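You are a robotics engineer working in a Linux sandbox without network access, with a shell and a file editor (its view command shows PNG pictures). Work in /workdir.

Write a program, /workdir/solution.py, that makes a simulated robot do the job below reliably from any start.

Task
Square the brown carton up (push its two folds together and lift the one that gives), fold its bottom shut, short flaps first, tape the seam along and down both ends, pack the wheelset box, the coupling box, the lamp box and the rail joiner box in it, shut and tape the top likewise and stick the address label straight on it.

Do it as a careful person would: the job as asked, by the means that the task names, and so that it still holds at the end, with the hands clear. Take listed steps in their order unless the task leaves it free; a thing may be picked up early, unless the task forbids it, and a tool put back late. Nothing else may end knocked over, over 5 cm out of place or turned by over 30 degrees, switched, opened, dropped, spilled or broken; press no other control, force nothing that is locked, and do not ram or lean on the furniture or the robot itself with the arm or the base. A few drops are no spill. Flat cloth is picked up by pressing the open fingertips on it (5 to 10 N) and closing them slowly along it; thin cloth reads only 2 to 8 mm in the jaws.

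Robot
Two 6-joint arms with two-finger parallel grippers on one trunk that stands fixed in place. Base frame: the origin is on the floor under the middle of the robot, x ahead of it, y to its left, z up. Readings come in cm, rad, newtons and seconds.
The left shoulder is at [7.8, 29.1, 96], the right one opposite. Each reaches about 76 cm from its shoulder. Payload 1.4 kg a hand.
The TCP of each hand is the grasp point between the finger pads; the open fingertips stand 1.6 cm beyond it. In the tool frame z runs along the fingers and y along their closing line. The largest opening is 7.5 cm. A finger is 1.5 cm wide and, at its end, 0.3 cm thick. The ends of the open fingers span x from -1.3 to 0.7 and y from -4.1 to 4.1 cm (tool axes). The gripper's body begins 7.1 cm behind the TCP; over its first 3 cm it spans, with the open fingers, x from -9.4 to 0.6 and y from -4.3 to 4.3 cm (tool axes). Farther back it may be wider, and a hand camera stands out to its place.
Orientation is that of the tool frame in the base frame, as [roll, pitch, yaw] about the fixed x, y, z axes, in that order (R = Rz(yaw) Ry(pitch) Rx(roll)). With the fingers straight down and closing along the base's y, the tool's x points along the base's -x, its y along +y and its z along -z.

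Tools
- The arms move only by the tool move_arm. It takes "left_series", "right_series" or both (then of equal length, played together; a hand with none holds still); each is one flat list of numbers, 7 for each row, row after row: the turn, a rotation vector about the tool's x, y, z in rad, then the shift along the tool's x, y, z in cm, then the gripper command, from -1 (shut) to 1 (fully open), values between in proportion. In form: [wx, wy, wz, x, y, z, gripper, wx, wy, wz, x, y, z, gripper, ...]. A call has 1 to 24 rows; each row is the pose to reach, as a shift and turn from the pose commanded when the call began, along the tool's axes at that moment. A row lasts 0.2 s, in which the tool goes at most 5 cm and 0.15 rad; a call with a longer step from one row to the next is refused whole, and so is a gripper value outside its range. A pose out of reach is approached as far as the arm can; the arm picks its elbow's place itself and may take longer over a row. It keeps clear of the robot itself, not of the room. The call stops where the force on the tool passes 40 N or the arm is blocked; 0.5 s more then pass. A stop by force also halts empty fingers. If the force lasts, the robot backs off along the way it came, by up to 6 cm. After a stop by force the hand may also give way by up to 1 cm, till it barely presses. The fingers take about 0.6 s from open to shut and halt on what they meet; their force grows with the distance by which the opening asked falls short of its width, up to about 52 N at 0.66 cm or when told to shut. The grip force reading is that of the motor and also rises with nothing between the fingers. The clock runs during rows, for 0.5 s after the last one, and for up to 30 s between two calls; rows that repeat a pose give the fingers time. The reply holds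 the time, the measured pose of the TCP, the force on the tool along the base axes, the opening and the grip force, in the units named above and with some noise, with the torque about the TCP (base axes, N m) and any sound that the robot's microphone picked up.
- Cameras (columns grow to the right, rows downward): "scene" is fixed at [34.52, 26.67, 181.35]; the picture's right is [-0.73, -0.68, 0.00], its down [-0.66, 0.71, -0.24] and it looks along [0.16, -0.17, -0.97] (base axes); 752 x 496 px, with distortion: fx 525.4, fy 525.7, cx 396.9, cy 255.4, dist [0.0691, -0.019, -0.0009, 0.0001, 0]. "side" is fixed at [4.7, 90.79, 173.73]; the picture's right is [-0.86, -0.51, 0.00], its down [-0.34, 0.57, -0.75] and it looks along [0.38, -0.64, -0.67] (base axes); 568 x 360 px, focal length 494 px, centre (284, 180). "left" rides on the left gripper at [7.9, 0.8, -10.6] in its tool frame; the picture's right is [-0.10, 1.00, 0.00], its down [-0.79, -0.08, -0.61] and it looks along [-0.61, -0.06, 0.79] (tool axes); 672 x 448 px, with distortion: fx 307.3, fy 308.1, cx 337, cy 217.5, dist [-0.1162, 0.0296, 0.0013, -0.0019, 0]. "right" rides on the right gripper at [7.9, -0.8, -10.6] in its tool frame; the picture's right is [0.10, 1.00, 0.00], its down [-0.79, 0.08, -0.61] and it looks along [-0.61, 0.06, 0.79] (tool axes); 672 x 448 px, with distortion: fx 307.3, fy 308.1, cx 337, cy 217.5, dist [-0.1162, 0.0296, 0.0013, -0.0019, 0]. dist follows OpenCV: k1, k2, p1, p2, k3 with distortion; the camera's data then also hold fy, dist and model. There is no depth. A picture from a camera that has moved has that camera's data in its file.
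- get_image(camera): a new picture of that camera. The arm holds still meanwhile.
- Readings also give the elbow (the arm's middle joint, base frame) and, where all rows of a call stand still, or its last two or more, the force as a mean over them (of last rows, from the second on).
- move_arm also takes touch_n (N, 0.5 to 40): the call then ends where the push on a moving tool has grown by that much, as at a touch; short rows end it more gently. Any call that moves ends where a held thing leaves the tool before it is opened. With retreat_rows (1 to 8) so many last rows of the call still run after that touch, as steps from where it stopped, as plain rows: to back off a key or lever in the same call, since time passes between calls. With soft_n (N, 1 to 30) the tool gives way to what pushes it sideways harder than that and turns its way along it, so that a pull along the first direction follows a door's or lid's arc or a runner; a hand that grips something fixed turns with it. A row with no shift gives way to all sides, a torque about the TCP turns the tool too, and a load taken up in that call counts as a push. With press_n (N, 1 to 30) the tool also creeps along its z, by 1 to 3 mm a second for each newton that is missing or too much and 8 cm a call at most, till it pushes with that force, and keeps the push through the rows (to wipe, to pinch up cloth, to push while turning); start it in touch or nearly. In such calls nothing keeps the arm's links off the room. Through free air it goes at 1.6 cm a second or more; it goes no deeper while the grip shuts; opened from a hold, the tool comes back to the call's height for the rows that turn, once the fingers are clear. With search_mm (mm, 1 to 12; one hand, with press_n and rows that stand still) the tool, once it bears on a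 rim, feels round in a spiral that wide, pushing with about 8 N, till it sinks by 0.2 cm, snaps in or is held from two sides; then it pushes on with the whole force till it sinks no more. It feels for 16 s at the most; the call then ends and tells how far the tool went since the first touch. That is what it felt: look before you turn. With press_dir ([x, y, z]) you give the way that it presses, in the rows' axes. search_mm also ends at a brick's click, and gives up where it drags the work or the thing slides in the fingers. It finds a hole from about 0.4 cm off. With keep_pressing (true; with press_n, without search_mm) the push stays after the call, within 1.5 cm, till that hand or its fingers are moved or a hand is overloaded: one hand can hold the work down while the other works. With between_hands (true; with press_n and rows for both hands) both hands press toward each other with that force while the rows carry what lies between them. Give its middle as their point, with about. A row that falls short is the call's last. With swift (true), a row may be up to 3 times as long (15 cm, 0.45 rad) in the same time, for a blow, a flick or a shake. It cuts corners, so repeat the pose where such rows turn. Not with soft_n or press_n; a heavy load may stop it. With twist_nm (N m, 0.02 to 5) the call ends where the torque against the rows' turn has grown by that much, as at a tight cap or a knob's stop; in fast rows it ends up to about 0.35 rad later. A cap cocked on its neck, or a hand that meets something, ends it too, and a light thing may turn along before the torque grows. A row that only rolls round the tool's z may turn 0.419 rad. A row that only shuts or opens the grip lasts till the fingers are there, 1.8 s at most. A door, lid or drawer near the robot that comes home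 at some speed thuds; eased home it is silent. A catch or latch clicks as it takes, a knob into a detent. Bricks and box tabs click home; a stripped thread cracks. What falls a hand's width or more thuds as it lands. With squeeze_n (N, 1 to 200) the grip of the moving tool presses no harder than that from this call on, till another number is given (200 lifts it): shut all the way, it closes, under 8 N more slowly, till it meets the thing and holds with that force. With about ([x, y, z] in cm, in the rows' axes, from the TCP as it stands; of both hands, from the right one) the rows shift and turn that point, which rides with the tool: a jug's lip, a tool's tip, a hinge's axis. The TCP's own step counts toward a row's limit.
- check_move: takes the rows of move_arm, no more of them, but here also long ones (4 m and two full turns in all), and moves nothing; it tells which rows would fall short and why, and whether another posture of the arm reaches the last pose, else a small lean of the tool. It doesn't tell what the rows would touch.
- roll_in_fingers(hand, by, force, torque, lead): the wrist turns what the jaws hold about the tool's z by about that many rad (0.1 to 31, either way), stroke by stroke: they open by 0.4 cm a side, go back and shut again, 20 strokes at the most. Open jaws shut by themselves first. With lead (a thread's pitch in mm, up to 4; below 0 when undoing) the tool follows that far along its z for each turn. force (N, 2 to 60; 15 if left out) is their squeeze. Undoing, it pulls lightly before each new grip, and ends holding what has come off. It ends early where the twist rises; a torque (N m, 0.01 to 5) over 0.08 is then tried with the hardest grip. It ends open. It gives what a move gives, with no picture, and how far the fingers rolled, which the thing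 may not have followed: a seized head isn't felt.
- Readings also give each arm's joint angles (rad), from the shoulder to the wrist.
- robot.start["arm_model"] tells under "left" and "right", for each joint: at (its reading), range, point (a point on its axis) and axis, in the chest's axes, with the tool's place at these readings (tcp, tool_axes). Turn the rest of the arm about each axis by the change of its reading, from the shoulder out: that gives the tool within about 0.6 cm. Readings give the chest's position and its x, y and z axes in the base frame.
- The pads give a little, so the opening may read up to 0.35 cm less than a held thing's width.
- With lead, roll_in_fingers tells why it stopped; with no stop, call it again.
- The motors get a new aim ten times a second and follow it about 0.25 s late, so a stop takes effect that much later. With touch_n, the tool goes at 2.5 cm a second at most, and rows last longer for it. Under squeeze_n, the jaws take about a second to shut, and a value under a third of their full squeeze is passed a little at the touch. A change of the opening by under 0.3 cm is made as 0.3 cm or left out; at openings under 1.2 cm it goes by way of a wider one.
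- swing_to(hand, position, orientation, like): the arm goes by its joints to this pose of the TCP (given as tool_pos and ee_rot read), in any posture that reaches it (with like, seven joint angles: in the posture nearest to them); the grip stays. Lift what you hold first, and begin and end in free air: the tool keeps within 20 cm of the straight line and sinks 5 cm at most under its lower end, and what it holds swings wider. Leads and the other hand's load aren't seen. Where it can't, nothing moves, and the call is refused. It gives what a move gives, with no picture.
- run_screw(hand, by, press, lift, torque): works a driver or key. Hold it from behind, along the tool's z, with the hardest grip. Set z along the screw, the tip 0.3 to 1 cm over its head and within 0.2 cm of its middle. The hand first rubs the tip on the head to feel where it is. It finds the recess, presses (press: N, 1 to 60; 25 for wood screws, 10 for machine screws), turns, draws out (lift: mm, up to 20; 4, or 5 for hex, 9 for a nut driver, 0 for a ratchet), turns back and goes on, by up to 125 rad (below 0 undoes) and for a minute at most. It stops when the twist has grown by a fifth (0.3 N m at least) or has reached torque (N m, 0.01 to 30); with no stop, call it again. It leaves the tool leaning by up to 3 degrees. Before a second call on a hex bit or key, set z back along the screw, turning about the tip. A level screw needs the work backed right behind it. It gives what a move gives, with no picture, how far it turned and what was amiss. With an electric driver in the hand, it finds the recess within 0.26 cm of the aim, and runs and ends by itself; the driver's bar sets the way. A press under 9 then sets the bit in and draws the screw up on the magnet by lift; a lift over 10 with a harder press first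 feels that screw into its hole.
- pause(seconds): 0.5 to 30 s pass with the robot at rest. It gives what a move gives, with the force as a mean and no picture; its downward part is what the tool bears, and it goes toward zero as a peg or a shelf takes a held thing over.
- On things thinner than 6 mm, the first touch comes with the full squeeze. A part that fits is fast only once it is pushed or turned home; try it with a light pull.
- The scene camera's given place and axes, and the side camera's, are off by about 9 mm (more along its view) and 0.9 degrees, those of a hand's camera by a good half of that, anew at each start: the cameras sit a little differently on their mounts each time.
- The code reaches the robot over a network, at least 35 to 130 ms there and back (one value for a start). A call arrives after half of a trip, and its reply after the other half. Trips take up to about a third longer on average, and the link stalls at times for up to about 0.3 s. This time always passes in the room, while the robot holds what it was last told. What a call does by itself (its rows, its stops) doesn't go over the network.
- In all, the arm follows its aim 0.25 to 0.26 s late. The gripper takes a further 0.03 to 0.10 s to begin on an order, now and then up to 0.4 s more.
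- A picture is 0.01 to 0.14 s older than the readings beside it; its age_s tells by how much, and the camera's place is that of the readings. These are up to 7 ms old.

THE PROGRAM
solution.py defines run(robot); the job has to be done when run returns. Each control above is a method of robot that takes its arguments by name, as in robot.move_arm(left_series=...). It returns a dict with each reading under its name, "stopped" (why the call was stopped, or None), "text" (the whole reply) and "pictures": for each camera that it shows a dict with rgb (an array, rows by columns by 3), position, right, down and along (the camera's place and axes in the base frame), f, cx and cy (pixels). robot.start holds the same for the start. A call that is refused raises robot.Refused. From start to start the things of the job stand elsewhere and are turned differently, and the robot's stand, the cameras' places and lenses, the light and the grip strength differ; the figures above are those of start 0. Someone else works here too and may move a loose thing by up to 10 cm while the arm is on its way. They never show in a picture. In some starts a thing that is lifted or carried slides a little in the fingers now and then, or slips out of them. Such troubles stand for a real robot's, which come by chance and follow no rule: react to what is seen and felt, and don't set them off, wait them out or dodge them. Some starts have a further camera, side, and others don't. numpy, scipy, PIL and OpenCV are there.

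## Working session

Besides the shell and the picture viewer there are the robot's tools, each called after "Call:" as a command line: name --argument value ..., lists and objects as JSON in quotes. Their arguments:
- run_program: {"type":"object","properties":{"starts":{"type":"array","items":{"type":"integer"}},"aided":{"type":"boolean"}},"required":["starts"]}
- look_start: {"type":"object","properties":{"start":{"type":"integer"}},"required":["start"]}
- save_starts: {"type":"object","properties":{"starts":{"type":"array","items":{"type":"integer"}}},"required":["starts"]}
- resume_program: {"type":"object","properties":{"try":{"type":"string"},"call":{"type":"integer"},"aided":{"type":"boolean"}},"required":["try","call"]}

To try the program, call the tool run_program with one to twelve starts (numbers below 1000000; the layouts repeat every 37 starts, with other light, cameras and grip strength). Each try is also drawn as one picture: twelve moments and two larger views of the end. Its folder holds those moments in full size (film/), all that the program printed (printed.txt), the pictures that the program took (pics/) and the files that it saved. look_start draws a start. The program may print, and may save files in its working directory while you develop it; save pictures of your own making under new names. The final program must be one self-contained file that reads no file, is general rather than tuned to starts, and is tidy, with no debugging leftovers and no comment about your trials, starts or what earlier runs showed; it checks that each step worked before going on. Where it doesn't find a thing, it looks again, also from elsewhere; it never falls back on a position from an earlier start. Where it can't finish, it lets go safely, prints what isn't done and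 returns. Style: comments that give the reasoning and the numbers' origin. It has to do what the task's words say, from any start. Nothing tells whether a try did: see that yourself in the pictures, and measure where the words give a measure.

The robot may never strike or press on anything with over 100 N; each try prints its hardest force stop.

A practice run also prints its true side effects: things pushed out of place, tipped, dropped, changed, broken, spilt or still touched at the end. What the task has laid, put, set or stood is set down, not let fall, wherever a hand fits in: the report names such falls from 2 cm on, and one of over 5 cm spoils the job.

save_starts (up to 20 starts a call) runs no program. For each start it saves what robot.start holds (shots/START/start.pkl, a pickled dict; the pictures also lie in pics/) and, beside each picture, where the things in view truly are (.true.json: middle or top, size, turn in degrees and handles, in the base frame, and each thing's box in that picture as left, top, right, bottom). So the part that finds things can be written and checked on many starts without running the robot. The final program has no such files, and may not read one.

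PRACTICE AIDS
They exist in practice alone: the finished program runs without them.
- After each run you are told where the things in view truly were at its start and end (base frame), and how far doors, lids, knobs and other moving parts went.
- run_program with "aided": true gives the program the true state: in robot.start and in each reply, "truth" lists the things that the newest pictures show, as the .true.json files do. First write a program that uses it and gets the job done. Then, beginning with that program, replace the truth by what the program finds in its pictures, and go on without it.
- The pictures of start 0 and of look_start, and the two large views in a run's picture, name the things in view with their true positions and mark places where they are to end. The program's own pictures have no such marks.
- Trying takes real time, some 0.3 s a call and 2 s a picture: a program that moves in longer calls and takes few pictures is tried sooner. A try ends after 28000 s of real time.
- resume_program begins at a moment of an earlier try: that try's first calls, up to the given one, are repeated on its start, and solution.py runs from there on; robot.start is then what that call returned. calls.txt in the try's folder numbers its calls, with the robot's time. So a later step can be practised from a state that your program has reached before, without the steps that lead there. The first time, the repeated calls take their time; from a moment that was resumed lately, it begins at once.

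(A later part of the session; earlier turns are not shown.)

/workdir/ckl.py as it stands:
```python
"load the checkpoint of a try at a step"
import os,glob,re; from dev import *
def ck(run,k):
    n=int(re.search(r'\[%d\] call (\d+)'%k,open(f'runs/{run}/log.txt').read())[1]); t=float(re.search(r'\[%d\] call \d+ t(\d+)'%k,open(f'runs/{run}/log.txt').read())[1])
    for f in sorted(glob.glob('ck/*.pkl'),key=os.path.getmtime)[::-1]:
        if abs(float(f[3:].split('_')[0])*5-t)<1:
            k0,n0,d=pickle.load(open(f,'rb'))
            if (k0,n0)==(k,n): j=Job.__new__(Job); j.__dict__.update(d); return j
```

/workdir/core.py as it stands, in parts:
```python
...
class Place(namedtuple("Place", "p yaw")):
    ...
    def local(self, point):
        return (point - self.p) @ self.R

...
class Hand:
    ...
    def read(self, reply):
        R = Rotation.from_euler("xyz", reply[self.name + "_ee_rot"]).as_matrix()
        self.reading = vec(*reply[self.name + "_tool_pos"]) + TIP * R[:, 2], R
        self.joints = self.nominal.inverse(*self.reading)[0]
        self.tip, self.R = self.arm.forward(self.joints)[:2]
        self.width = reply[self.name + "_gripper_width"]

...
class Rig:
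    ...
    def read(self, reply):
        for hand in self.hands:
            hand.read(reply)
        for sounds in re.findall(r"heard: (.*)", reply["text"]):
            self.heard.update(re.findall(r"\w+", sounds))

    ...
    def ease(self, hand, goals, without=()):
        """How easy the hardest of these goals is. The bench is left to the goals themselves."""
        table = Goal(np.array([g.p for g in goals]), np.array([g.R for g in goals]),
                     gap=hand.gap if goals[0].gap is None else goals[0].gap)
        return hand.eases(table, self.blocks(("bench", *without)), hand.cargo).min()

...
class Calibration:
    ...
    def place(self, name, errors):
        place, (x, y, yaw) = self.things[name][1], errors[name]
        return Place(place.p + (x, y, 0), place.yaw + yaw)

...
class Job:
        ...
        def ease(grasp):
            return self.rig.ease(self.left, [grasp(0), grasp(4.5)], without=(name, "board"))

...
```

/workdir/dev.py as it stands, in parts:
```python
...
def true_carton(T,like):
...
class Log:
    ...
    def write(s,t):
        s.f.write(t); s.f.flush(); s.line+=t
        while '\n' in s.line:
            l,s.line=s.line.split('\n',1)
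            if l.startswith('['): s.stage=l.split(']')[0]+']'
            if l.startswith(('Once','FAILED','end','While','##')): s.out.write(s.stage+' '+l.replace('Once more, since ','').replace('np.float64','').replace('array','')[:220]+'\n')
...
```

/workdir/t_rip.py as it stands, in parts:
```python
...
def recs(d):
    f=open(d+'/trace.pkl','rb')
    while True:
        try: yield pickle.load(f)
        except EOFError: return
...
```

```bash
cd /workdir; cat > t_fl.py <<'E'
"t_fl.py RUN A B: hands and the long flaps"
import sys; from t_rol import *
d='runs/'+sys.argv[1]; a,b=map(int,sys.argv[2:4])
for r in recs(d):
    if not a<=r['n']<=b: continue
    c=r['carton']; P=c.place; t=true_carton(r['T'],c)
    print(r['n'],r['by'],*[f"{k}:{P.local(h['p'])} e{(h['p']-h['goal'].p)@P.R} F{(h['F']@P.R).round()} w{h['w']:.2f}" for k,h in r['hands'].items() if h['goal'] is not None],'|',t and '%s %.0f n%.0f f%.0f l%.0f r%.0f t%.0f'%(P.local(t[0].place.p),t[0].place.yaw-P.yaw,*t[0][4:8],t[1]))
E
python3 t_fl.py 096_start5 501 519; echo;  python3 t_fl.py 096_start32 525 543; echo; python3 t_fl.py 096_start32 563 581
```

```text
502 try_travel:557 l:[ 0.5 -1.7 13.5] e[0.  0.1 0. ] F[-2. -1. -2.] w0.00 | [-0.2 -0.  -0.1] -0 n1 f0 l75 r79 t0
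503 try_travel:557 r:[  7.4 -14.    9.9] e[0.  0.  0.1] F[-0.  0. -0.] w4.52 | [-0.2 -0.  -0.1] -0 n1 f0 l75 r79 t0
505 roll_flap:2265 l:[ 0.4 -3.9  8. ] e[-0.1  0.   0.1] F[-1. -1.  0.] w0.00 | [-0.2 -0.  -0.1] -0 n1 f0 l75 r79 t0
506 roll_flap:2266 l:[ 0.3 -4.8  3.2] e[-0.2  0.6 -0.7] F[-1.  1.  4.] w0.00 | [-0.2 -0.  -0.1] -0 n1 f0 l117 r104 t0
507 roll_flap:2267 r:[ 7.5 -8.   9.9] e[ 0.  -0.   0.1] F[1. 0. 1.] w4.52 | [-0.2 -0.  -0.1] -0 n1 f0 l117 r104 t0
508 grip_card:2136 r:[ 7.4 -8.1  9.8] e[-0.  -0.1  0. ] F[0. 0. 2.] w0.27 | [-0.1 -0.  -0.1] 0 n1 f0 l117 r104 t0
509 roll:2243 r:[ 7.3 -8.1  9.6] e[-0.1 -0.1 -0.2] F[1. 1. 9.] w0.27 | [-0.1 -0.  -0.1] 0 n1 f0 l117 r104 t0
510 roll:2243 r:[ 5.8 -8.   9.5] e[-0.2  0.  -0.1] F[ 0. -2. 10.] w0.27 | [-0.1 -0.  -0.1] 0 n1 f15 l117 r104 t0
511 roll:2243 r:[ 4.5 -8.   8.9] e[-0.1  0.  -0.1] F[-2. -3.  9.] w0.27 | [-0.1 -0.  -0.1] 0 n1 f32 l116 r104 t0
512 roll_flap:2273 l:[ 0.4 -1.2 15. ] e[-0.1  0.  -0.1] F[2. 1. 0.] w0.00 | [-0.1 -0.  -0.1] 0 n1 f32 l85 r84 t0
513 roll:2243 r:[ 1.8 -7.5  7. ] e[-0.4  0.5  1.7] F[-4. -7. 16.] w0.27 | [-0.4  1.   1.4] 2 n-44 f74 l89 r89 t7
514 roll_flap:2276 r:[ 3.8 -7.9  8.5] e[0.1 0.1 0.3] F[1. 2. 1.] w0.27 | [-0.   0.2 -0.1] 0 n-20 f46 l87 r86 t0
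515 roll_flap:2277 r:[ 3.8 -7.9  8.4] e[0.  0.1 0.1] F[-0. -1. -0.] w2.46 | [-0.   0.2 -0.1] 0 n-20 f38 l86 r85 t0
516 roll_flap:2278 r:[  3.7 -14.    8.2] e[-0.  -0.  -0.1] F[ 0.  1. -1.] w2.46 | [ 0.   0.1 -0.1] -1 n-20 f36 l86 r85 t0
517 try_travel:557 l:[-29.7  32.1  15.3] e[0.1 0.1 0.1] F[-1. -1. -1.] w0.00 | [ 0.   0.1 -0. ] -1 n-20 f36 lnan r85 t0
518 try_travel:557 r:[ 10.7 -70.4  15. ] e[ 0.  -0.1 -0.3] F[-1.  1. -2.] w2.46 | [ 0.   0.1 -0.1] -1 n-20 fnan l86 rnan t0

526 try_travel:557 l:[ 0.5 -1.8 13.5] e[0. 0. 0.] F[ 2.  2. -0.] w0.00 | [-0.1 -0.1 -0.1] -0 n1 f0 l75 r79 t0
527 try_travel:557 r:[  7.9 -13.9   9.8] e[ 0.5  0.1 -0. ] F[-2. -1. -0.] w4.49 | [-0.1 -0.1 -0.1] -0 n1 f0 l75 r79 t0
529 roll_flap:2265 l:[ 0.7 -3.9  8. ] e[ 0.2 -0.   0.2] F[-3. -1. -0.] w0.00 | [-0.1 -0.1 -0.1] -0 n1 f0 l75 r79 t0
530 roll_flap:2266 l:[ 0.5 -4.9  3.1] e[-0.   0.5 -0.7] F[1. 0. 3.] w0.00 | [-0.1 -0.1 -0.1] -0 n1 f0 l117 r104 t0
531 roll_flap:2267 r:[ 7.7 -7.8 10.2] e[0.3 0.2 0.4] F[-1. -1.  0.] w4.49 | [-0.1 -0.1 -0.1] -0 n1 f0 l117 r104 t0
532 grip_card:2136 r:[ 7.5 -7.8 10.3] e[0.1 0.2 0.5] F[-1. -1. -1.] w0.24 | [ 0.1 -0.1 -0. ] 0 n1 f1 l117 r104 t0
533 roll:2243 r:[ 7.5 -7.9 10. ] e[0.1 0.1 0.2] F[-1. -1.  9.] w0.24 | [ 0.1 -0.1 -0. ] 1 n1 f1 l117 r104 t0
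534 roll:2243 r:[ 6.  -7.8  9.8] e[0.  0.2 0.2] F[ 0. -2.  9.] w0.27 | [ 0.1 -0.1 -0.1] 0 n1 f15 l117 r104 t0
535 roll:2243 r:[ 4.6 -7.7  9.2] e[-0.1  0.3  0.2] F[-1. -8.  8.] w0.24 | [ 0.1  0.  -0.1] 1 n1 f32 l116 r104 t0
536 roll_flap:2273 l:[ 0.5 -1.2 14.9] e[ 0.  -0.  -0.1] F[1. 2. 1.] w0.00 | [ 0.1  0.  -0.1] 1 n1 f32 l85 r84 t0
537 roll:2243 r:[ 1.5 -6.9  9.7] e[-0.8  1.1  4.3] F[-9. -3. 27.] w0.31 | [1.6 2.7 4.4] 1 n-1 f54 l87 r87 t26
538 roll_flap:2276 r:[ 4.4 -7.8  9.2] e[0.7 0.2 1. ] F[1. 1. 1.] w0.27 | [1.8 0.1 0.2] -4 n-1 f44 l86 r86 t2
539 roll_flap:2277 r:[ 4.3 -7.8  9. ] e[0.6 0.2 0.7] F[-0.  0. -0.] w2.48 | [ 1.6  0.  -0.1] -5 n-1 f35 l85 r85 t0
540 roll_flap:2278 r:[  4.  -13.8   8.5] e[0.3 0.2 0.2] F[ 1.  2. -1.] w2.45 | [ 1.5 -0.5 -0.1] -9 n-1 f29 l84 r84 t0
541 try_travel:557 l:[-29.3  32.   15.4] e[ 0.  -0.1  0.1] F[1. 2. 1.] w0.00 | [ 1.5 -0.5 -0. ] -9 n-1 f29 lnan r84 t0
542 try_travel:557 r:[ 10.2 -70.4  15.3] e[-0.1  0.   0.1] F[-2.  1. -1.] w2.45 | [ 1.5 -0.5 -0.1] -9 n-1 fnan l84 rnan t0

564 try_travel:557 l:[ 0.4 -1.8 13.4] e[-0.1  0.  -0.1] F[2. 1. 1.] w0.00 | [-0.  -0.2 -0.1] -0 n-1 f29 l84 r84 t0
565 try_travel:557 r:[  5.4 -13.8   9.6] e[0.3 0.2 0.4] F[1. 0. 0.] w4.45 | [-0.  -0.2 -0.1] -0 n-1 f29 l84 r84 t0
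567 roll_flap:2265 l:[ 0.4 -3.8  8. ] e[-0.1  0.1  0.1] F[-0.  0.  1.] w0.00 | [-0.  -0.2 -0.1] -0 n-1 f29 l84 r84 t0
568 roll_flap:2266 l:[ 0.5 -4.9  3. ] e[-0.   0.5 -0.8] F[1. 1. 3.] w0.00 | [-0.  -0.2 -0.1] -0 n-1 f29 l119 r104 t0
569 roll_flap:2267 r:[ 5.3 -7.7  9.6] e[0.2 0.3 0.4] F[-1. -1. -0.] w4.45 | [-0.  -0.2 -0.1] -0 n-1 f29 l119 r104 t0
570 grip_card:2136 r:[ 5.2 -7.8  9.4] e[0.1 0.2 0.2] F[-1. -0. -2.] w0.27 | [ 0.  -0.3 -0. ] 0 n-1 f27 l119 r105 t0
571 roll:2243 r:[ 5.2 -8.   9.1] e[ 0.1  0.  -0.1] F[-1. -0.  4.] w0.27 | [ 0.  -0.3 -0. ] 0 n-1 f28 l119 r104 t0
572 roll:2243 r:[ 5.2 -8.   9.1] e[ 0.1  0.  -0.1] F[-2.  2.  4.] w0.27 | [ 0.  -0.3 -0.1] 0 n-1 f28 l119 r104 t0
573 roll:2243 r:[ 4.9 -7.9  8.9] e[ 0.2  0.1 -0.1] F[-2. -2.  7.] w0.27 | [-0.  -0.3 -0. ] 1 n-1 f32 l119 r104 t0
574 roll_flap:2273 l:[ 0.7 -1.3 15. ] e[ 0.2 -0.1 -0.1] F[ 0. -1. -0.] w0.00 | [-0.  -0.3 -0. ] 1 n-1 f32 l85 r85 t0
575 roll:2243 r:[ 2.1 -7.4  6.4] e[-0.1  0.6  1.1] F[-4. -6. 15.] w0.27 | [-0.2  0.4  0.8] 2 n-59 f76 l89 r89 t5
576 roll_flap:2276 r:[ 4.  -7.8  8.5] e[0.3 0.2 0.3] F[-1. -1.  0.] w0.27 | [ 0.2 -0.2 -0. ] 0 n-27 f45 l86 r86 t0
577 roll_flap:2277 r:[ 4.1 -7.9  8.4] e[0.3 0.1 0.2] F[ 0.  0. -1.] w2.45 | [ 0.2 -0.2 -0. ] 0 n-27 f37 l86 r85 t0
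578 roll_flap:2278 r:[  4.  -14.    8.4] e[0.2 0.  0.1] F[-1.  2. -1.] w2.45 | [ 0.2 -0.2 -0.1] 0 n-27 f37 l85 r85 t0
579 try_travel:557 l:[-30.9  31.6  15.2] e[ 0.1  0.2 -0. ] F[-0. -0.  0.] w0.00 | [ 0.2 -0.2 -0. ] 0 n-27 f37 lnan r85 t0
580 try_travel:557 r:[ 11.6 -70.   15.5] e[0.1 0.1 0.3] F[ 3. -1.  1.] w2.45 | [ 0.2 -0.2 -0. ] -0 n-27 fnan l85 rnan t0
```

```bash
cd /workdir; cat > t_rf.py <<'E'
import sys,glob; from t_rol import *
for d in sorted(glob.glob('runs/09[46]*')):
    out=[]; prev=None
    for r in recs(d):
        if r['by'].startswith('grip_card') and prev and prev['by'].startswith('roll_flap'):
            h=r['hands']['r']; c=r['carton']; z=h['goal'].R[:,2]@c.place.R
            out.append('%s%s:%.0f'%('T' if c.foot_shut else 'B','f' if c.place.local(h['p'])[0]>0 else 'n',np.degrees(np.arcsin(z[1]))))
            if c.foot_shut: P=c.place
        prev=r
    print(d[5:],out,P.p[:2],round(P.yaw))
E
python3 t_rf.py; cat > t_rf2.py <<'E'
from ckl import *; import fake
for run in ('096_start5','096_start32','096_start1'):
    j=ck(run,13); rig=j.rig; right=j.right; P=j.carton.place
    def corner(place, tilt, angle, out=0, side=1):
            R = ry(-side * angle)
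            tip = vec(side * MID_X, 0, LONG_HINGE) + R @ vec(0, -8 - out, 5.2)
            return Goal(place.at(*tip), place.R @ R @ aim(90, tilt), NOTHING, 4.5)
    print(run,P)
    for tilt in (84,78,74,70,62):
        G=[corner(P,tilt,a,o) for a,o in ((0,6),(45,6),(80,0))]
        print('  ',tilt,'%.2f'%rig.ease(right,G,('carton',)),fake.why(rig,right,G,('carton',)))
E
python3 t_rf2.py
```

```text
096_start5 Place(p=array([45. , 14.3, 84.8]), yaw=np.float64(-21.578704974892588))
   84 -0.35 2:J4
   78 -0.12 2:J4
   74 0.07 2:J4
   70 0.28 2:J4
   62 0.80 2:J4
096_start32 Place(p=array([44.8, 14.4, 84.8]), yaw=np.float64(-21.074525386484098))
   84 -0.02 2:J4
   78 0.19 2:J4
   74 0.36 2:J4
   70 0.57 2:J4
   62 1.00 2:J4
096_start1 Place(p=array([45. , 14.6, 84.8]), yaw=np.float64(-21.38922813768998))
   84 0.40 2:J4
   78 0.61 2:J4
   74 0.78 2:J4
   70 0.98 2:J4
   62 1.00 2:J4Traceback (most recent call last):
  File "/workdir/t_rf.py", line 10, in <module>
    print(d[5:],out,P.p[:2],round(P.yaw))
                    ^
NameError: name 'P' is not defined
```

```bash
cd /workdir; sed -i "s/out=\[\]; prev=None/out=[]; prev=None; P=Place(NOTHING,0)/" t_rf.py; python3 - <<'E'
s=open('/workdir/t_rf.py').read()
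s=s.replace("        prev=r\n","""        if r['by'].startswith('roll:') and r['hands']['r']['goal'] is not None and r['carton'].place.local(r['hands']['r']['goal'].p)[2]<5.6 and out:
            t=true_carton(r['T'],r['carton']); out[-1]+='(n%.0f f%.0f t%.0f)'%(t[0].near,t[0].far,t[1])
        prev=r
""")
open('/workdir/t_rf.py','w').write(s)
E
python3 t_rf.py | sed "s/'//g" | cut -c1-220
```

```text
094_start0 [Bf:78(n0 f83 t0), Bn:78(n82 f37 t0)] [0. 0.] 0
094_start11 [Bf:78(n-0 f82 t0), Bn:78(n82 f34 t0), Tf:62(n-0 f82 t0), Tn:78(n82 f39 t0)] [45.  14.6] -25
094_start2 [Bf:78(n0 f81 t0), Bn:78(n82 f32 t0), Tf:62(n-0 f82 t0), Tn:78(n82 f39 t0)] [45.7 14.4] -24
094_start23 [Bf:78(n0 f81 t0), Bn:78(n82 f38 t0), Tf:70(n1 f82 t0), Tn:78(n82 f39 t0)] [46.3 14. ] -21
094_start26 [Bf:78(n-1 f82 t0), Bn:78(n81 f32 t0), Tf:62(n-1 f82 t0), Tn:78(n82 f39 t0)] [45.5 14.1] -25
094_start27 [Bf:78(n0 f82 t0), Bn:78(n82 f39 t0), Tf:62(n-0 f81 t1), Tn:78(n81 f39 t0)] [44.7 13.5] -22
094_start3 [Bf:78(n0 f82 t0), Bn:78(n82 f33 t0)] [0. 0.] 0
094_start32 [Bf:78(n0 f81 t0), Bn:78(n81 f33 t0)] [0. 0.] 0
094_start33 [Bf:78(n0 f82 t0), Bn:78(n82 f32 t0), Tf:62(n-0 f81 t0), Tn:78(n82 f39 t0)] [45.5 14.5] -23
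094_start36 [Bf:78(n0 f82 t0), Bn:78(n81 f32 t0)] [0. 0.] 0
094_start4 [Bf:78(n0 f80 t0), Bn:78(n82 f38 t0), Tf:78(n1 f83 t0), Tn:78(n82 f40 t0)] [48. 14.] -20
094_start9 [Bf:78(n0 f80 t0), Bn:78(n82 f32 t0), Tf:62(n-46 f74 t7), Tn:62(n81 f37 t0)] [45.6 20.2] -16
096_start0 [Bf:78(n0 f82 t0), Bn:78(n82 f34 t0), Tf:78(n1 f83 t0), Tn:78(n81 f40 t0)] [48.3 14.3] -22
096_start1 [Bf:78(n-0 f81 t0), Bn:78(n82 f32 t0), Tf:62(n-35 f71 t11), Tn:78(n82 f34 t0)] [45.2 14.5] -24
096_start21 [Bf:78(n-0 f83 t0), Bn:78(n81 f34 t0), Tf:78(n1 f83 t0), Tn:78(n82 f40 t0)] [47.9 18.9] -17
096_start3 [Bf:78(n0 f82 t0), Bn:78(n82 f33 t0)] [0. 0.] 0
096_start32 [Bf:78(n0 f80 t0), Bn:78(n81 f37 t0), Tf:62(n-1 f54 t26), Tf:62(n-59 f76 t5), Tn:78, Tn:78, Tn:78, Tn:78, Tn:78, Tn:78] [45.7 15.3] -28
096_start33 [Bf:78(n0 f82 t0), Bn:78(n83 f32 t0), Tf:62(n-54 f75 t4), Tn:78(n83 f36 t0)] [45.6 14.7] -23
096_start36 [Bf:78(n0 f82 t0), Bn:78(n82 f38 t0), Tf:62(n-0 f82 t0), Tn:70(n81 f39 t0)] [45.3 14.1] -23
096_start5 [Bf:78(n0 f81 t0), Bn:78(n82 f38 t0), Tf:62(n-44 f74 t7), Tn:78, Tn:78, Tn:78, Tn:78, Tn:78, Tn:78, Tn:78] [45.4 14.3] -22
096_start6 [Bf:78(n0 f80 t0), Bn:78(n82 f38 t0), Tf:62(n-0 f81 t0), Tn:78(n82 f39 t0)] [45.2 14. ] -25
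096_start7 [Bf:78(n0 f81 t0), Bn:78(n82 f37 t0), Tf:70(n1 f82 t0), Tn:78(n82 f40 t0)] [48.1 14.4] -21
```

```bash
cd /workdir && wc -l src/*.py core.py && ls runs | tail -30 && df -h . | tail -1
```

```text
   144 src/a_base.py
   173 src/b_arm.py
   283 src/c_rig.py
   423 src/d_vision.py
   121 src/e_calib.py
   150 src/e_gun.py
  1392 src/f_job.py
  2686 core.py
  5372 total
088_start4
089_start15
090_start17
091_start18
092_start17
093_start38
093_start42
094_start0
094_start11
094_start2
094_start23
094_start26
094_start27
094_start3
094_start32
094_start33
094_start36
094_start4
094_start9
095_start3
096_start0
096_start1
096_start21
096_start3
096_start32
096_start33
096_start36
096_start5
096_start6
096_start7
/dev/vda        252G   11G   71G  14% /
```

```bash
cd /workdir && sed -n 1,420p src/f_job.py
```

```text
# ---------------------------------------------------------------------------------------
# The job
# ---------------------------------------------------------------------------------------

# A thing that lies about: its looks, the least score of a true match, and the middle and
# size of the room it takes. The scores lie between those of true and of false matches.
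Thing = namedtuple("Thing", "shape score middle size")
THINGS = {
    "board": Thing(board_shape(), 0.4, (0, 0, -BOARD[2] / 2), BOARD),
    "label": Thing(label_shape(True), 0.7, (1.4, 0, -3.75), (14.2, 12, 7.5)),
    "gun": Thing(gun_shape(), 0.45, (9.3, 1.75, 2.9), (30.7, 12.5, 5.8)),
    "flat carton": Thing(flat_shape(), 0.66, (0, -HALF_X, 0.6), (2 * OPEN, 2 * (HALF_X + HALF_Y), 1.2)),
}
STRAYED_SCORE = 0.48   # for a box anywhere and on any face, where chance fits better
CARTON_SCORE = 0.22
GUN_EVIDENCE = 12
TRIES = 7


def sliding_grasp(tilt, gun, up=0):
    return Goal(gun.at(0, 0, 1 + up), aim(gun.yaw, tilt))


def working_grasp(gun, up=0):
    """4 cm ahead of the handle's middle, with the tool's x toward the gun's nose: only so
    can the wrist roll it through the whole stroke."""
    return Goal(gun.at(4, 0, 0.5 + up), aim(gun.yaw, 0, 180))


WORKING_GRIP = Pose(*working_grasp(Place(NOTHING, 0))[:2])
STRETCHES = "right end", "seam", "left end"

# The carton is worked on with its right end turned toward the right arm, which can then
# reach round to the far flap while the left hand brings the gun from the near side.
WORK_YAW = -22
PACKING_LEAN = 17   # lifts the hand's camera over the short flap
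# Where each box goes in the carton: the left or right end, and the x of the far or near row.
SLOTS = dict(zip(BOXES, ((1, 3.1), (-1, 3.1), (1, -2.2), (-1, -2.2))))

# From these two poses the left hand's camera sees the bench beside and behind the carton.
SCANNING = Goal(vec(29, 43, 106), aim(24, 29), gap=WIDE), Goal(vec(33, 55, 107), aim(-2, 34, -50), gap=WIDE)

# For calibrating, left hand and right. The fingertips are shown to the scene camera flat
# side up, over the middle of the work: x, y and azimuth. The hands' cameras look down on
# the things with their wrists rolled all ways: x, y, z, azimuth, tilt and roll.
SHOWING = (((52, 22, -35), (48, -10, 45)), ((52, 18, -50), (50, 2, 80)), ((42, 20, -30), (42, 4, 60)))
LOOKING = (((44, 24, 96, -17, 13, 100), (43, -9, 97, 42, 28, -100)),
           ((42, 18, 95, 5, 18, 0), (36, -15, 96, 30, 14, 0)),
           ((47, 22, 93, 12, 14, -100), (43, -14, 95, 13, 38, 100)),
           ((51, 25, 95, 18, 14, -140), (45, -4, 94, -23, 30, 140)))


class Job:
    def __init__(self, robot):
        self.robot = robot
        self.rig = Rig(robot)
        self.left, self.right = self.rig.hands
        self.places = {}
        self.carton = None
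        self.gun_home = None   # where the gun lay at first
        self.gun_park = None   # where it lies ready
        self.gun_grip = None   # the hand's pose in its axes
        self.first_offset = None   # where the hand's camera saw it when it was taken
        self.errors = None     # of the cameras and arms, once they are calibrated
        self.sizes = {name: size for name, (_, size) in BOXES.items()}   # as they lie
        self.attitudes = []    # how else the carton may be lying if a turn goes wrong
        self.way_out = []      # takes the left hand out of the carton
        self.lost = set()      # things whose places are in doubt
        self.label_grip = None
        self.label_laid = False

    def steps(self):
        """What is to be done, in order."""
        close = (("fold the short flaps of the {}", self.fold_short_flaps),
                 ("fold the long flaps of the {}", self.fold_long_flaps),
                 ("tape the {}", self.tape))
        return [("find the things", self.survey),
                ("lay the tape gun ready", self.park_gun),
                ("square the carton up", self.square),
                ("stand the carton bottom up", self.stand_up),
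                *[(name.format("bottom"), step) for name, step in close],
                ("turn the carton over", self.turn_over),
                *[("pack the " + name, partial(self.pack, name)) for name in BOXES],
                *[(name.format("top"), step) for name, step in close],
                ("put the tape gun back", self.return_gun),
                ("stick the label on", self.stick_label)]

    def attempt(self, step):
        """Every step starts from what it finds, so after a snag it can simply be run again."""
        for tries in range(TRIES):
            try:
                if tries:
                    self.clear_hands()
                    self.take_stock()
                return step()
            except (Snag, self.robot.Refused) as snag:
                if tries == TRIES - 1:
                    raise Snag(str(snag)) from snag
                print(f"Once more, since {snag}.")

    def clear_hands(self):
        """Lets go of the carton, backs away from it and puts down what is carried."""
        rig, eased = self.rig, {}
        for hand in rig.hands:
            if hand.holds not in (None, "label") and hand.width < 1:
                self.note(hand.holds, self.places[hand.holds])
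                self.lost.add(hand.holds)
                hand.let_go()
            on_card = not hand.holds and hand.gap == 0 and hand.width > 0.12
            eased[hand] = [Goal(hand.p, hand.R, gap=hand.width + 1.5 if on_card else hand.gap)] * 3
        rig.send(eased)
        way_out, self.way_out = self.way_out, []
        above = [goal for goal in way_out if goal.p[2] > self.left.p[2]]
        if above:
            rig.go(self.left, *above)
        for hand in rig.hands:
            # The best of some short ways: back along the fingers, up, or out to either side.
            ways = [Goal(hand.p + 4 * way + 2 * Z, hand.R) for way in (-hand.R[:, 2], Z, Y, -Y, -X)]
            ways = [goal for goal in ways if hand.joints_for(goal)[1] > 0] + [Goal(hand.p, hand.R)]
            rig.go(hand, max(ways, key=lambda goal: rig.ease(hand, [goal])), step=1)
            hand.recover_command()
        if self.left.holds == "gun":
            self.lay_gun_down()

    def take_stock(self):
        self.rest()
        for hand in self.rig.hands:
            hand.recover_command()
        if self.carton:
            self.see_carton("shear", "near", "far", "left", "right")
        if "gun" in self.lost:
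            self.fetch_gun()

    def give_up(self):
        for wind_down in (self.clear_hands, self.put_boxes_down, self.rest):
            try:
                wind_down()
            except (Snag, self.robot.Refused) as snag:
                print(f"While letting go: {snag}.")

    # -- Looking ------------------------------------------------------------------------

    def look(self, camera="scene"):
        picture = self.robot.get_image(camera=camera)["pictures"][camera]
        view = View(picture, self.left.covers() + self.right.covers(), 1 if camera == "scene" else 2)
        if self.errors is None:
            return view
        if camera == "scene":
            return view.moved(self.errors[camera])
        hand = self.left if camera == "left" else self.right
        return hand.arm.carry(view, hand.joints, self.errors[camera, "camera"])

    def rest(self, *hands):
        """Takes the hands out of the view: out to the sides, or with a load to its refuge."""
        goals = {hand: hand.refuge if hand.holds else Goal(vec(29, 55 * hand.side, 100), aim(47 * hand.side, 30))
                 for hand in hands or self.rig.hands}
        goals = {hand: goal for hand, goal in goals.items() if goal and length(goal.p - hand.p) > 3}
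        if goals:
            self.rig.travel(goals)

    def note(self, name, place):
        self.places[name] = place
        self.rig.obstacles[name] = [block(place, self.thing(name).middle, self.thing(name).size)]

    def thing(self, name):
        if name in BOXES:
            return Thing(box_shape(name, self.sizes[name]), 0.42, (0, 0, self.sizes[name][2] / 2), self.sizes[name])
        return THINGS[name]

    def note_carton(self, carton):
        self.carton = carton.grounded()
        self.rig.obstacles["carton"] = [self.carton.block()]

    def spot(self, view, name, guesses, reach, swing):
        """Notes the thing's place if the view shows it near one of the guesses."""
        strayed = name in BOXES and name in self.places
        if strayed:
            # Glare can wash a box's colour out, and then another box would fit as well.
            view.covers += [block(self.places[other], (0, 0, size[2] / 2), vec(*size) + 0.8)
                            for other, size in self.sizes.items() if other != name]
        thing = self.thing(name)
        place, score = max((view.find(thing.shape, guess, reach, swing) for guess in guesses), key=lambda fit: fit[1])
        found = score > thing.score
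        if strayed:
            # A box that may have fallen can lie on any face, and on the board or beside it.
            place = place._replace(p=vec(*place.p[:2], self.ground(place.p)))
            long, wide, high = BOXES[name][1]
            fits = [(*view.find(box_shape(name, size), place, 2, 90), size, bonus) for size, bonus in (
                ((long, wide, high), 0.05), ((long, high, wide), 0), ((wide, high, long), 0))]
            place, score, size, _ = max(fits, key=lambda fit: fit[1] + fit[3])
            found = score > STRAYED_SCORE and place.p[0] > self.front - 3
            if found:
                self.sizes[name] = size
        if found:
            self.note(name, place)
        return found

    def ground(self, point):
        """The height of what lies under a point: the carton's floor, the board or the bench."""
        for place, half, height in ((self.carton and self.carton.place, (HALF_X, HALF_Y), 2 * CARD),
                                    (self.places["board"], (BOARD[0] / 2, BOARD[1] / 2), BOARD[2])):
            if place and (np.abs(place.local(point)[:2]) < half).all():
                return BENCH + height
        return BENCH

    def search(self, name):
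        """Finds a thing that is no longer where it was: from above, else from the hands."""
        last = self.places[name]
        reach, swing = (22, 90) if name in BOXES else (12, 45)
        self.rest()
        if self.spot(self.look(), name, [last], reach, swing):
            return
        hand = self.left if last.p[1] > 5 else self.right
        toward = last.p - hand.arm.turret
        for azimuth in bearing(toward) + vec(0, 25, -25):
            goal = self.rig.choose(hand, [Goal(last.p + rz(azimuth) @ vec(-back, 0, 22), aim(azimuth, 16 + back))
                                          for back in (9, 15, 21)], lambda goal: [goal])
            self.rig.travel({hand: goal})
            if self.spot(self.look(hand.name), name, [last], 12, swing):
                return
        raise Snag(f"the {name} is not to be found")

    def reach_for(self, name, goals_of, camera):
        """Travels to goals beside a thing, and makes sure that it hasn't been moved since."""
        for _ in range(3):
            before = self.places[name]
            self.rig.travel(goals_of(before))
            if self.look(camera).confirms(self.thing(name).shape, before, 0.8 * self.thing(name).score, 1.2):
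                return before
            self.search(name)
            if length(self.places[name].p - before.p) < 1:
                self.rig.travel(goals_of(self.places[name]))
                return self.places[name]
        raise Snag(f"the {name} keeps being elsewhere")

    def see_carton(self, *unknown):
        """Measures the carton's place and the named angles, and tells how it lies."""
        for _ in range(2):
            self.rest()
            view = self.look()
            carton, score = max((guess.fit(view, unknown) for guess in (self.carton, *self.attitudes)),
                                key=lambda fit: view.evidence(fit[0].shape(), fit[0].place))
            if score > CARTON_SCORE * (2 if carton.shape().spots else 1):
                self.attitudes = []
                return self.note_carton(carton)
            unknown = "shear", "near", "far", "left", "right"
        raise Snag("the carton is not to be seen as it should be")

    def approach(self, goals_of):
        """Travels to goals beside the carton, and makes sure that it hasn't been moved."""
        for _ in range(3):
            before = self.carton.place
            self.rig.travel(goals_of(before))
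            if self.look().confirms(self.carton.shape(), before, CARTON_SCORE, 0.8):
                return before
            self.see_carton()
            if not self.carton.place.differs(before, 0.8, 3):
                self.rig.travel(goals_of(self.carton.place))
                return self.carton.place
        raise Snag("the carton keeps being elsewhere")

    def survey(self):
        # Till the things are found, all that is lower than the feeder counts as taken.
        # Behind the work stands the instruction card.
        self.rig.obstacles = {"bench": [Block(vec(100, 0, BENCH - 20), LEVEL, vec(73, 200, 20))],
                              "trunk": [Block(vec(0, 0, 66), LEVEL, vec(15.8, 45, 20)),
                                        *[Block(vec(4, y, 90), LEVEL, vec(8, 4, 12)) for y in (-30, 30)]],
                              "card": [Block(vec(80, 25, 95), LEVEL, vec(15, 27, 15))],
                              "unseen": [Block(vec(65, 0, BENCH), LEVEL, vec(35, 70, 9))]}
        self.places = {}
        self.rest()
        view = self.look()
        found = self.spot(view, "board", [Place(vec(57, -18, BENCH + BOARD[2]), 0)], (12, 16), 35)
        if found:
            board = self.places["board"]
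            ends = [Place(board.at(11 * end, 0, LABEL_Z - board.p[2]), board.yaw + 90 - 90 * end)
                    for end in (1, -1)]
            found = (self.spot(view, "label", ends, 6, 15)
                     and all(self.spot(view, name, [board], (20, 10), 30) for name in BOXES))
        if not (found and self.spot(view, "flat carton", [Place(vec(48, 20, BENCH), 0)], (10, 18), 35)):
            raise Snag("not everything is in view")
        guess = Place(vec(42, 42, BENCH), 0)
        self.spot(view, "gun", [guess], (10, 18), 35)
        if self.errors is None:
            self.calibrate(view)
        if "gun" not in self.places:
            self.places["gun"] = guess
            self.search("gun")
        del self.rig.obstacles["unseen"]
        board = self.places["board"]
        corners = np.array([board.at(x * BOARD[0] / 2, y * BOARD[1] / 2, 0) for x in (-1, 1) for y in (-1, 1)])
        # There is bench at least as near as the board and the gun's butt, which lie on it.
        self.front = min(corners[:, 0].min(), self.places["gun"].at(-6.5, 0, 0)[0])
        self.board_edge = corners[:, 1].max()
        self.rig.obstacles["card"] = [Block(vec(max(self.front + 48, 80), 25, 95), LEVEL, vec(15, 27, 15))]

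    def calibrate(self, scene):
        hands = self.rig.hands
        things = {name: (self.thing(name).shape, place) for name, place in self.places.items()}
        calibration = Calibration(hands, things, scene)
        for poses in SHOWING:
            self.rig.travel({hand: Goal(vec(x, y, 93), aim(azimuth, 68, 90 * hand.side), gap=0)
                             for hand, (x, y, azimuth) in zip(hands, poses)})
            view = self.look()
            view.covers = []
            for hand in hands:
                calibration.add_fingertips(view, hand)
        calibration.solve()
        for poses in LOOKING:
            self.rig.travel({hand: Goal(vec(*pose[:3]), aim(*pose[3:]), gap=WIDE) for hand, pose in zip(hands, poses)})
            for hand in hands:
                calibration.add_hand_picture(self.look(hand.name), hand)
        calibration.solve()
        self.errors = calibration.errors
        for hand in hands:
            hand.correct(self.errors[hand.name])
        for name in things:
            self.note(name, calibration.place(name, self.errors))
        self.rest()

    # -- The tape gun ---------------------------------------------------------------------

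    def grasp_gun(self, grasp):
        """Shuts the left hand on the handle; grasp gives its goal for a place of the gun."""
        rig, hand = self.rig, self.left
        if "gun" in self.lost:
            self.fetch_gun()
        self.lost.add("gun")
        gun = self.reach_for("gun", lambda gun: {hand: grasp(gun, 6)._replace(gap=WIDE)}, "left")
        rig.go(hand, grasp(gun))
        rig.grip(hand, 0, squeeze_n=200)
        if not 1.5 < hand.width < 3:   # the handle is 2.2 cm thick
            self.let_gun_go()
            raise Snag("the fingers missed the gun's handle")
        return gun

    def let_gun_go(self):
        self.rig.grip(self.left, WIDE)
        self.rig.shift(self.left, -6 * self.left.goal.R[:, 2], step=2.5)

    def note_gun(self, place):
        self.note("gun", place)
        self.lost.discard("gun")

    def slide_gun(self, target):
        """Slides the gun over the bench. It turns about its handle with its nose far from
        the robot, so it goes outward before it turns to the left, and turns back first."""
        def way(gun):
            return gun, Place(target.p, gun.yaw) if target.yaw > gun.yaw else Place(gun.p, target.yaw), target

        tilt = self.rig.choose(self.left, (0, 8, 16, 24), lambda tilt: [
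            sliding_grasp(tilt, place, up) for place in way(self.places["gun"]) for up in (0, 6)],
            without=("gun", "flat carton"))
        gun = self.grasp_gun(partial(sliding_grasp, tilt))
        self.rig.go(self.left, *[sliding_grasp(tilt, place) for place in way(gun)[1:]], step=2)
        self.let_gun_go()
        self.note_gun(target)

    def park_gun(self):
        """Lays the gun out of the carton's way, nose to the left, where the wrist can
        take it from both sides."""
        first = max(50, self.places["flat carton"].p[1] + 22, self.flat_spot().p[1] + 22)
        spots = [Place(vec(self.front + x, first + y, BENCH), yaw)
                 for y in (0, -2, -4) for x in (9, 7.5, 6) for yaw in (98, 103, 108)]

        def grasps(gun):
            return [grasp(gun, up) for grasp in (partial(sliding_grasp, 0), working_grasp) for up in (0, 6)]

        self.gun_home = self.gun_home or self.places["gun"]
        self.gun_park = self.rig.choose(self.left, spots, grasps, without=("gun", "flat carton"))
        self.slide_gun(self.gun_park)

    def return_gun(self):
        self.slide_gun(self.gun_home)

    def hold_gun(self, grip):
        held, self.gun_grip = grip.inverse(), grip
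        self.left.take("gun", np.column_stack([held.at(GUN_BALLS[:, :3]), GUN_BALLS[:, 3]]), self.left.refuge,
                       (held.at(GUN_MIDDLE), -GUN_WEIGHT * Z))
        self.rig.obstacles.pop("gun", None)

    def take_gun(self):
        hand = self.left
        self.grasp_gun(working_grasp)
        self.hold_gun(WORKING_GRIP)
        self.rig.shift(hand, NOTHING, 6 * Z)
        self.first_offset = self.gun_offset()[0]
        self.check_grip()
        hand.refuge = hand.goal

    def gun_offset(self):
        return gun_offset(self.look("left"), Pose(self.left.tip, self.left.R).then(WORKING_GRIP.inverse()))

    def check_grip(self):
        """Makes the roller the hand's working point, wherever the handle has slid to. Across
        the handle the camera is only good for changes, and the gun may have pitched."""
        offset, score = self.gun_offset()
        along, across = offset[0], offset[2] - self.first_offset[2]
        if score > 0.28:
            self.hold_gun(WORKING_GRIP._replace(p=WORKING_GRIP.p - (along, 0, across)))
        if score < 0.28 or abs(along) > 2 or abs(across) > 0.6:
            raise Snag("the gun has slid in the fingers")
        self.left.work_with(self.gun_grip.inverse().at(ROLLER))

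    def gun_rests(self):
        """Poses in which the gun may be let go, the park first, and how much speaks against
        each. Rolled by up to 55 degrees it drops onto its plate, its middle by 2.5 cm. One
        that is upside down has to be stood on edge first."""
        park = self.gun_park
        poses = [(park.p, park.R, -20)]
        for roll, pitch, x, y, yaw in product((0, 25, 45, 55, -25, -45, 85, 100, -85), (0, 15, 35), (11, 16, 21),
                                              (-4, 3, 10), range(-180, 180, 20)):
            R = rz(park.yaw + yaw) @ ry(pitch) @ rx(roll)
            poses.append((vec(self.front + x, park.p[1] + y, 0) - R @ GUN_MIDDLE, R,
                          100 * (abs(roll) > 60) + abs(yaw) / 15))
        p, R, faults = map(np.array, zip(*poses))
        rests = on_bench(Pose(p, R))
        corners = rests.at(GUN_CORNERS)
```

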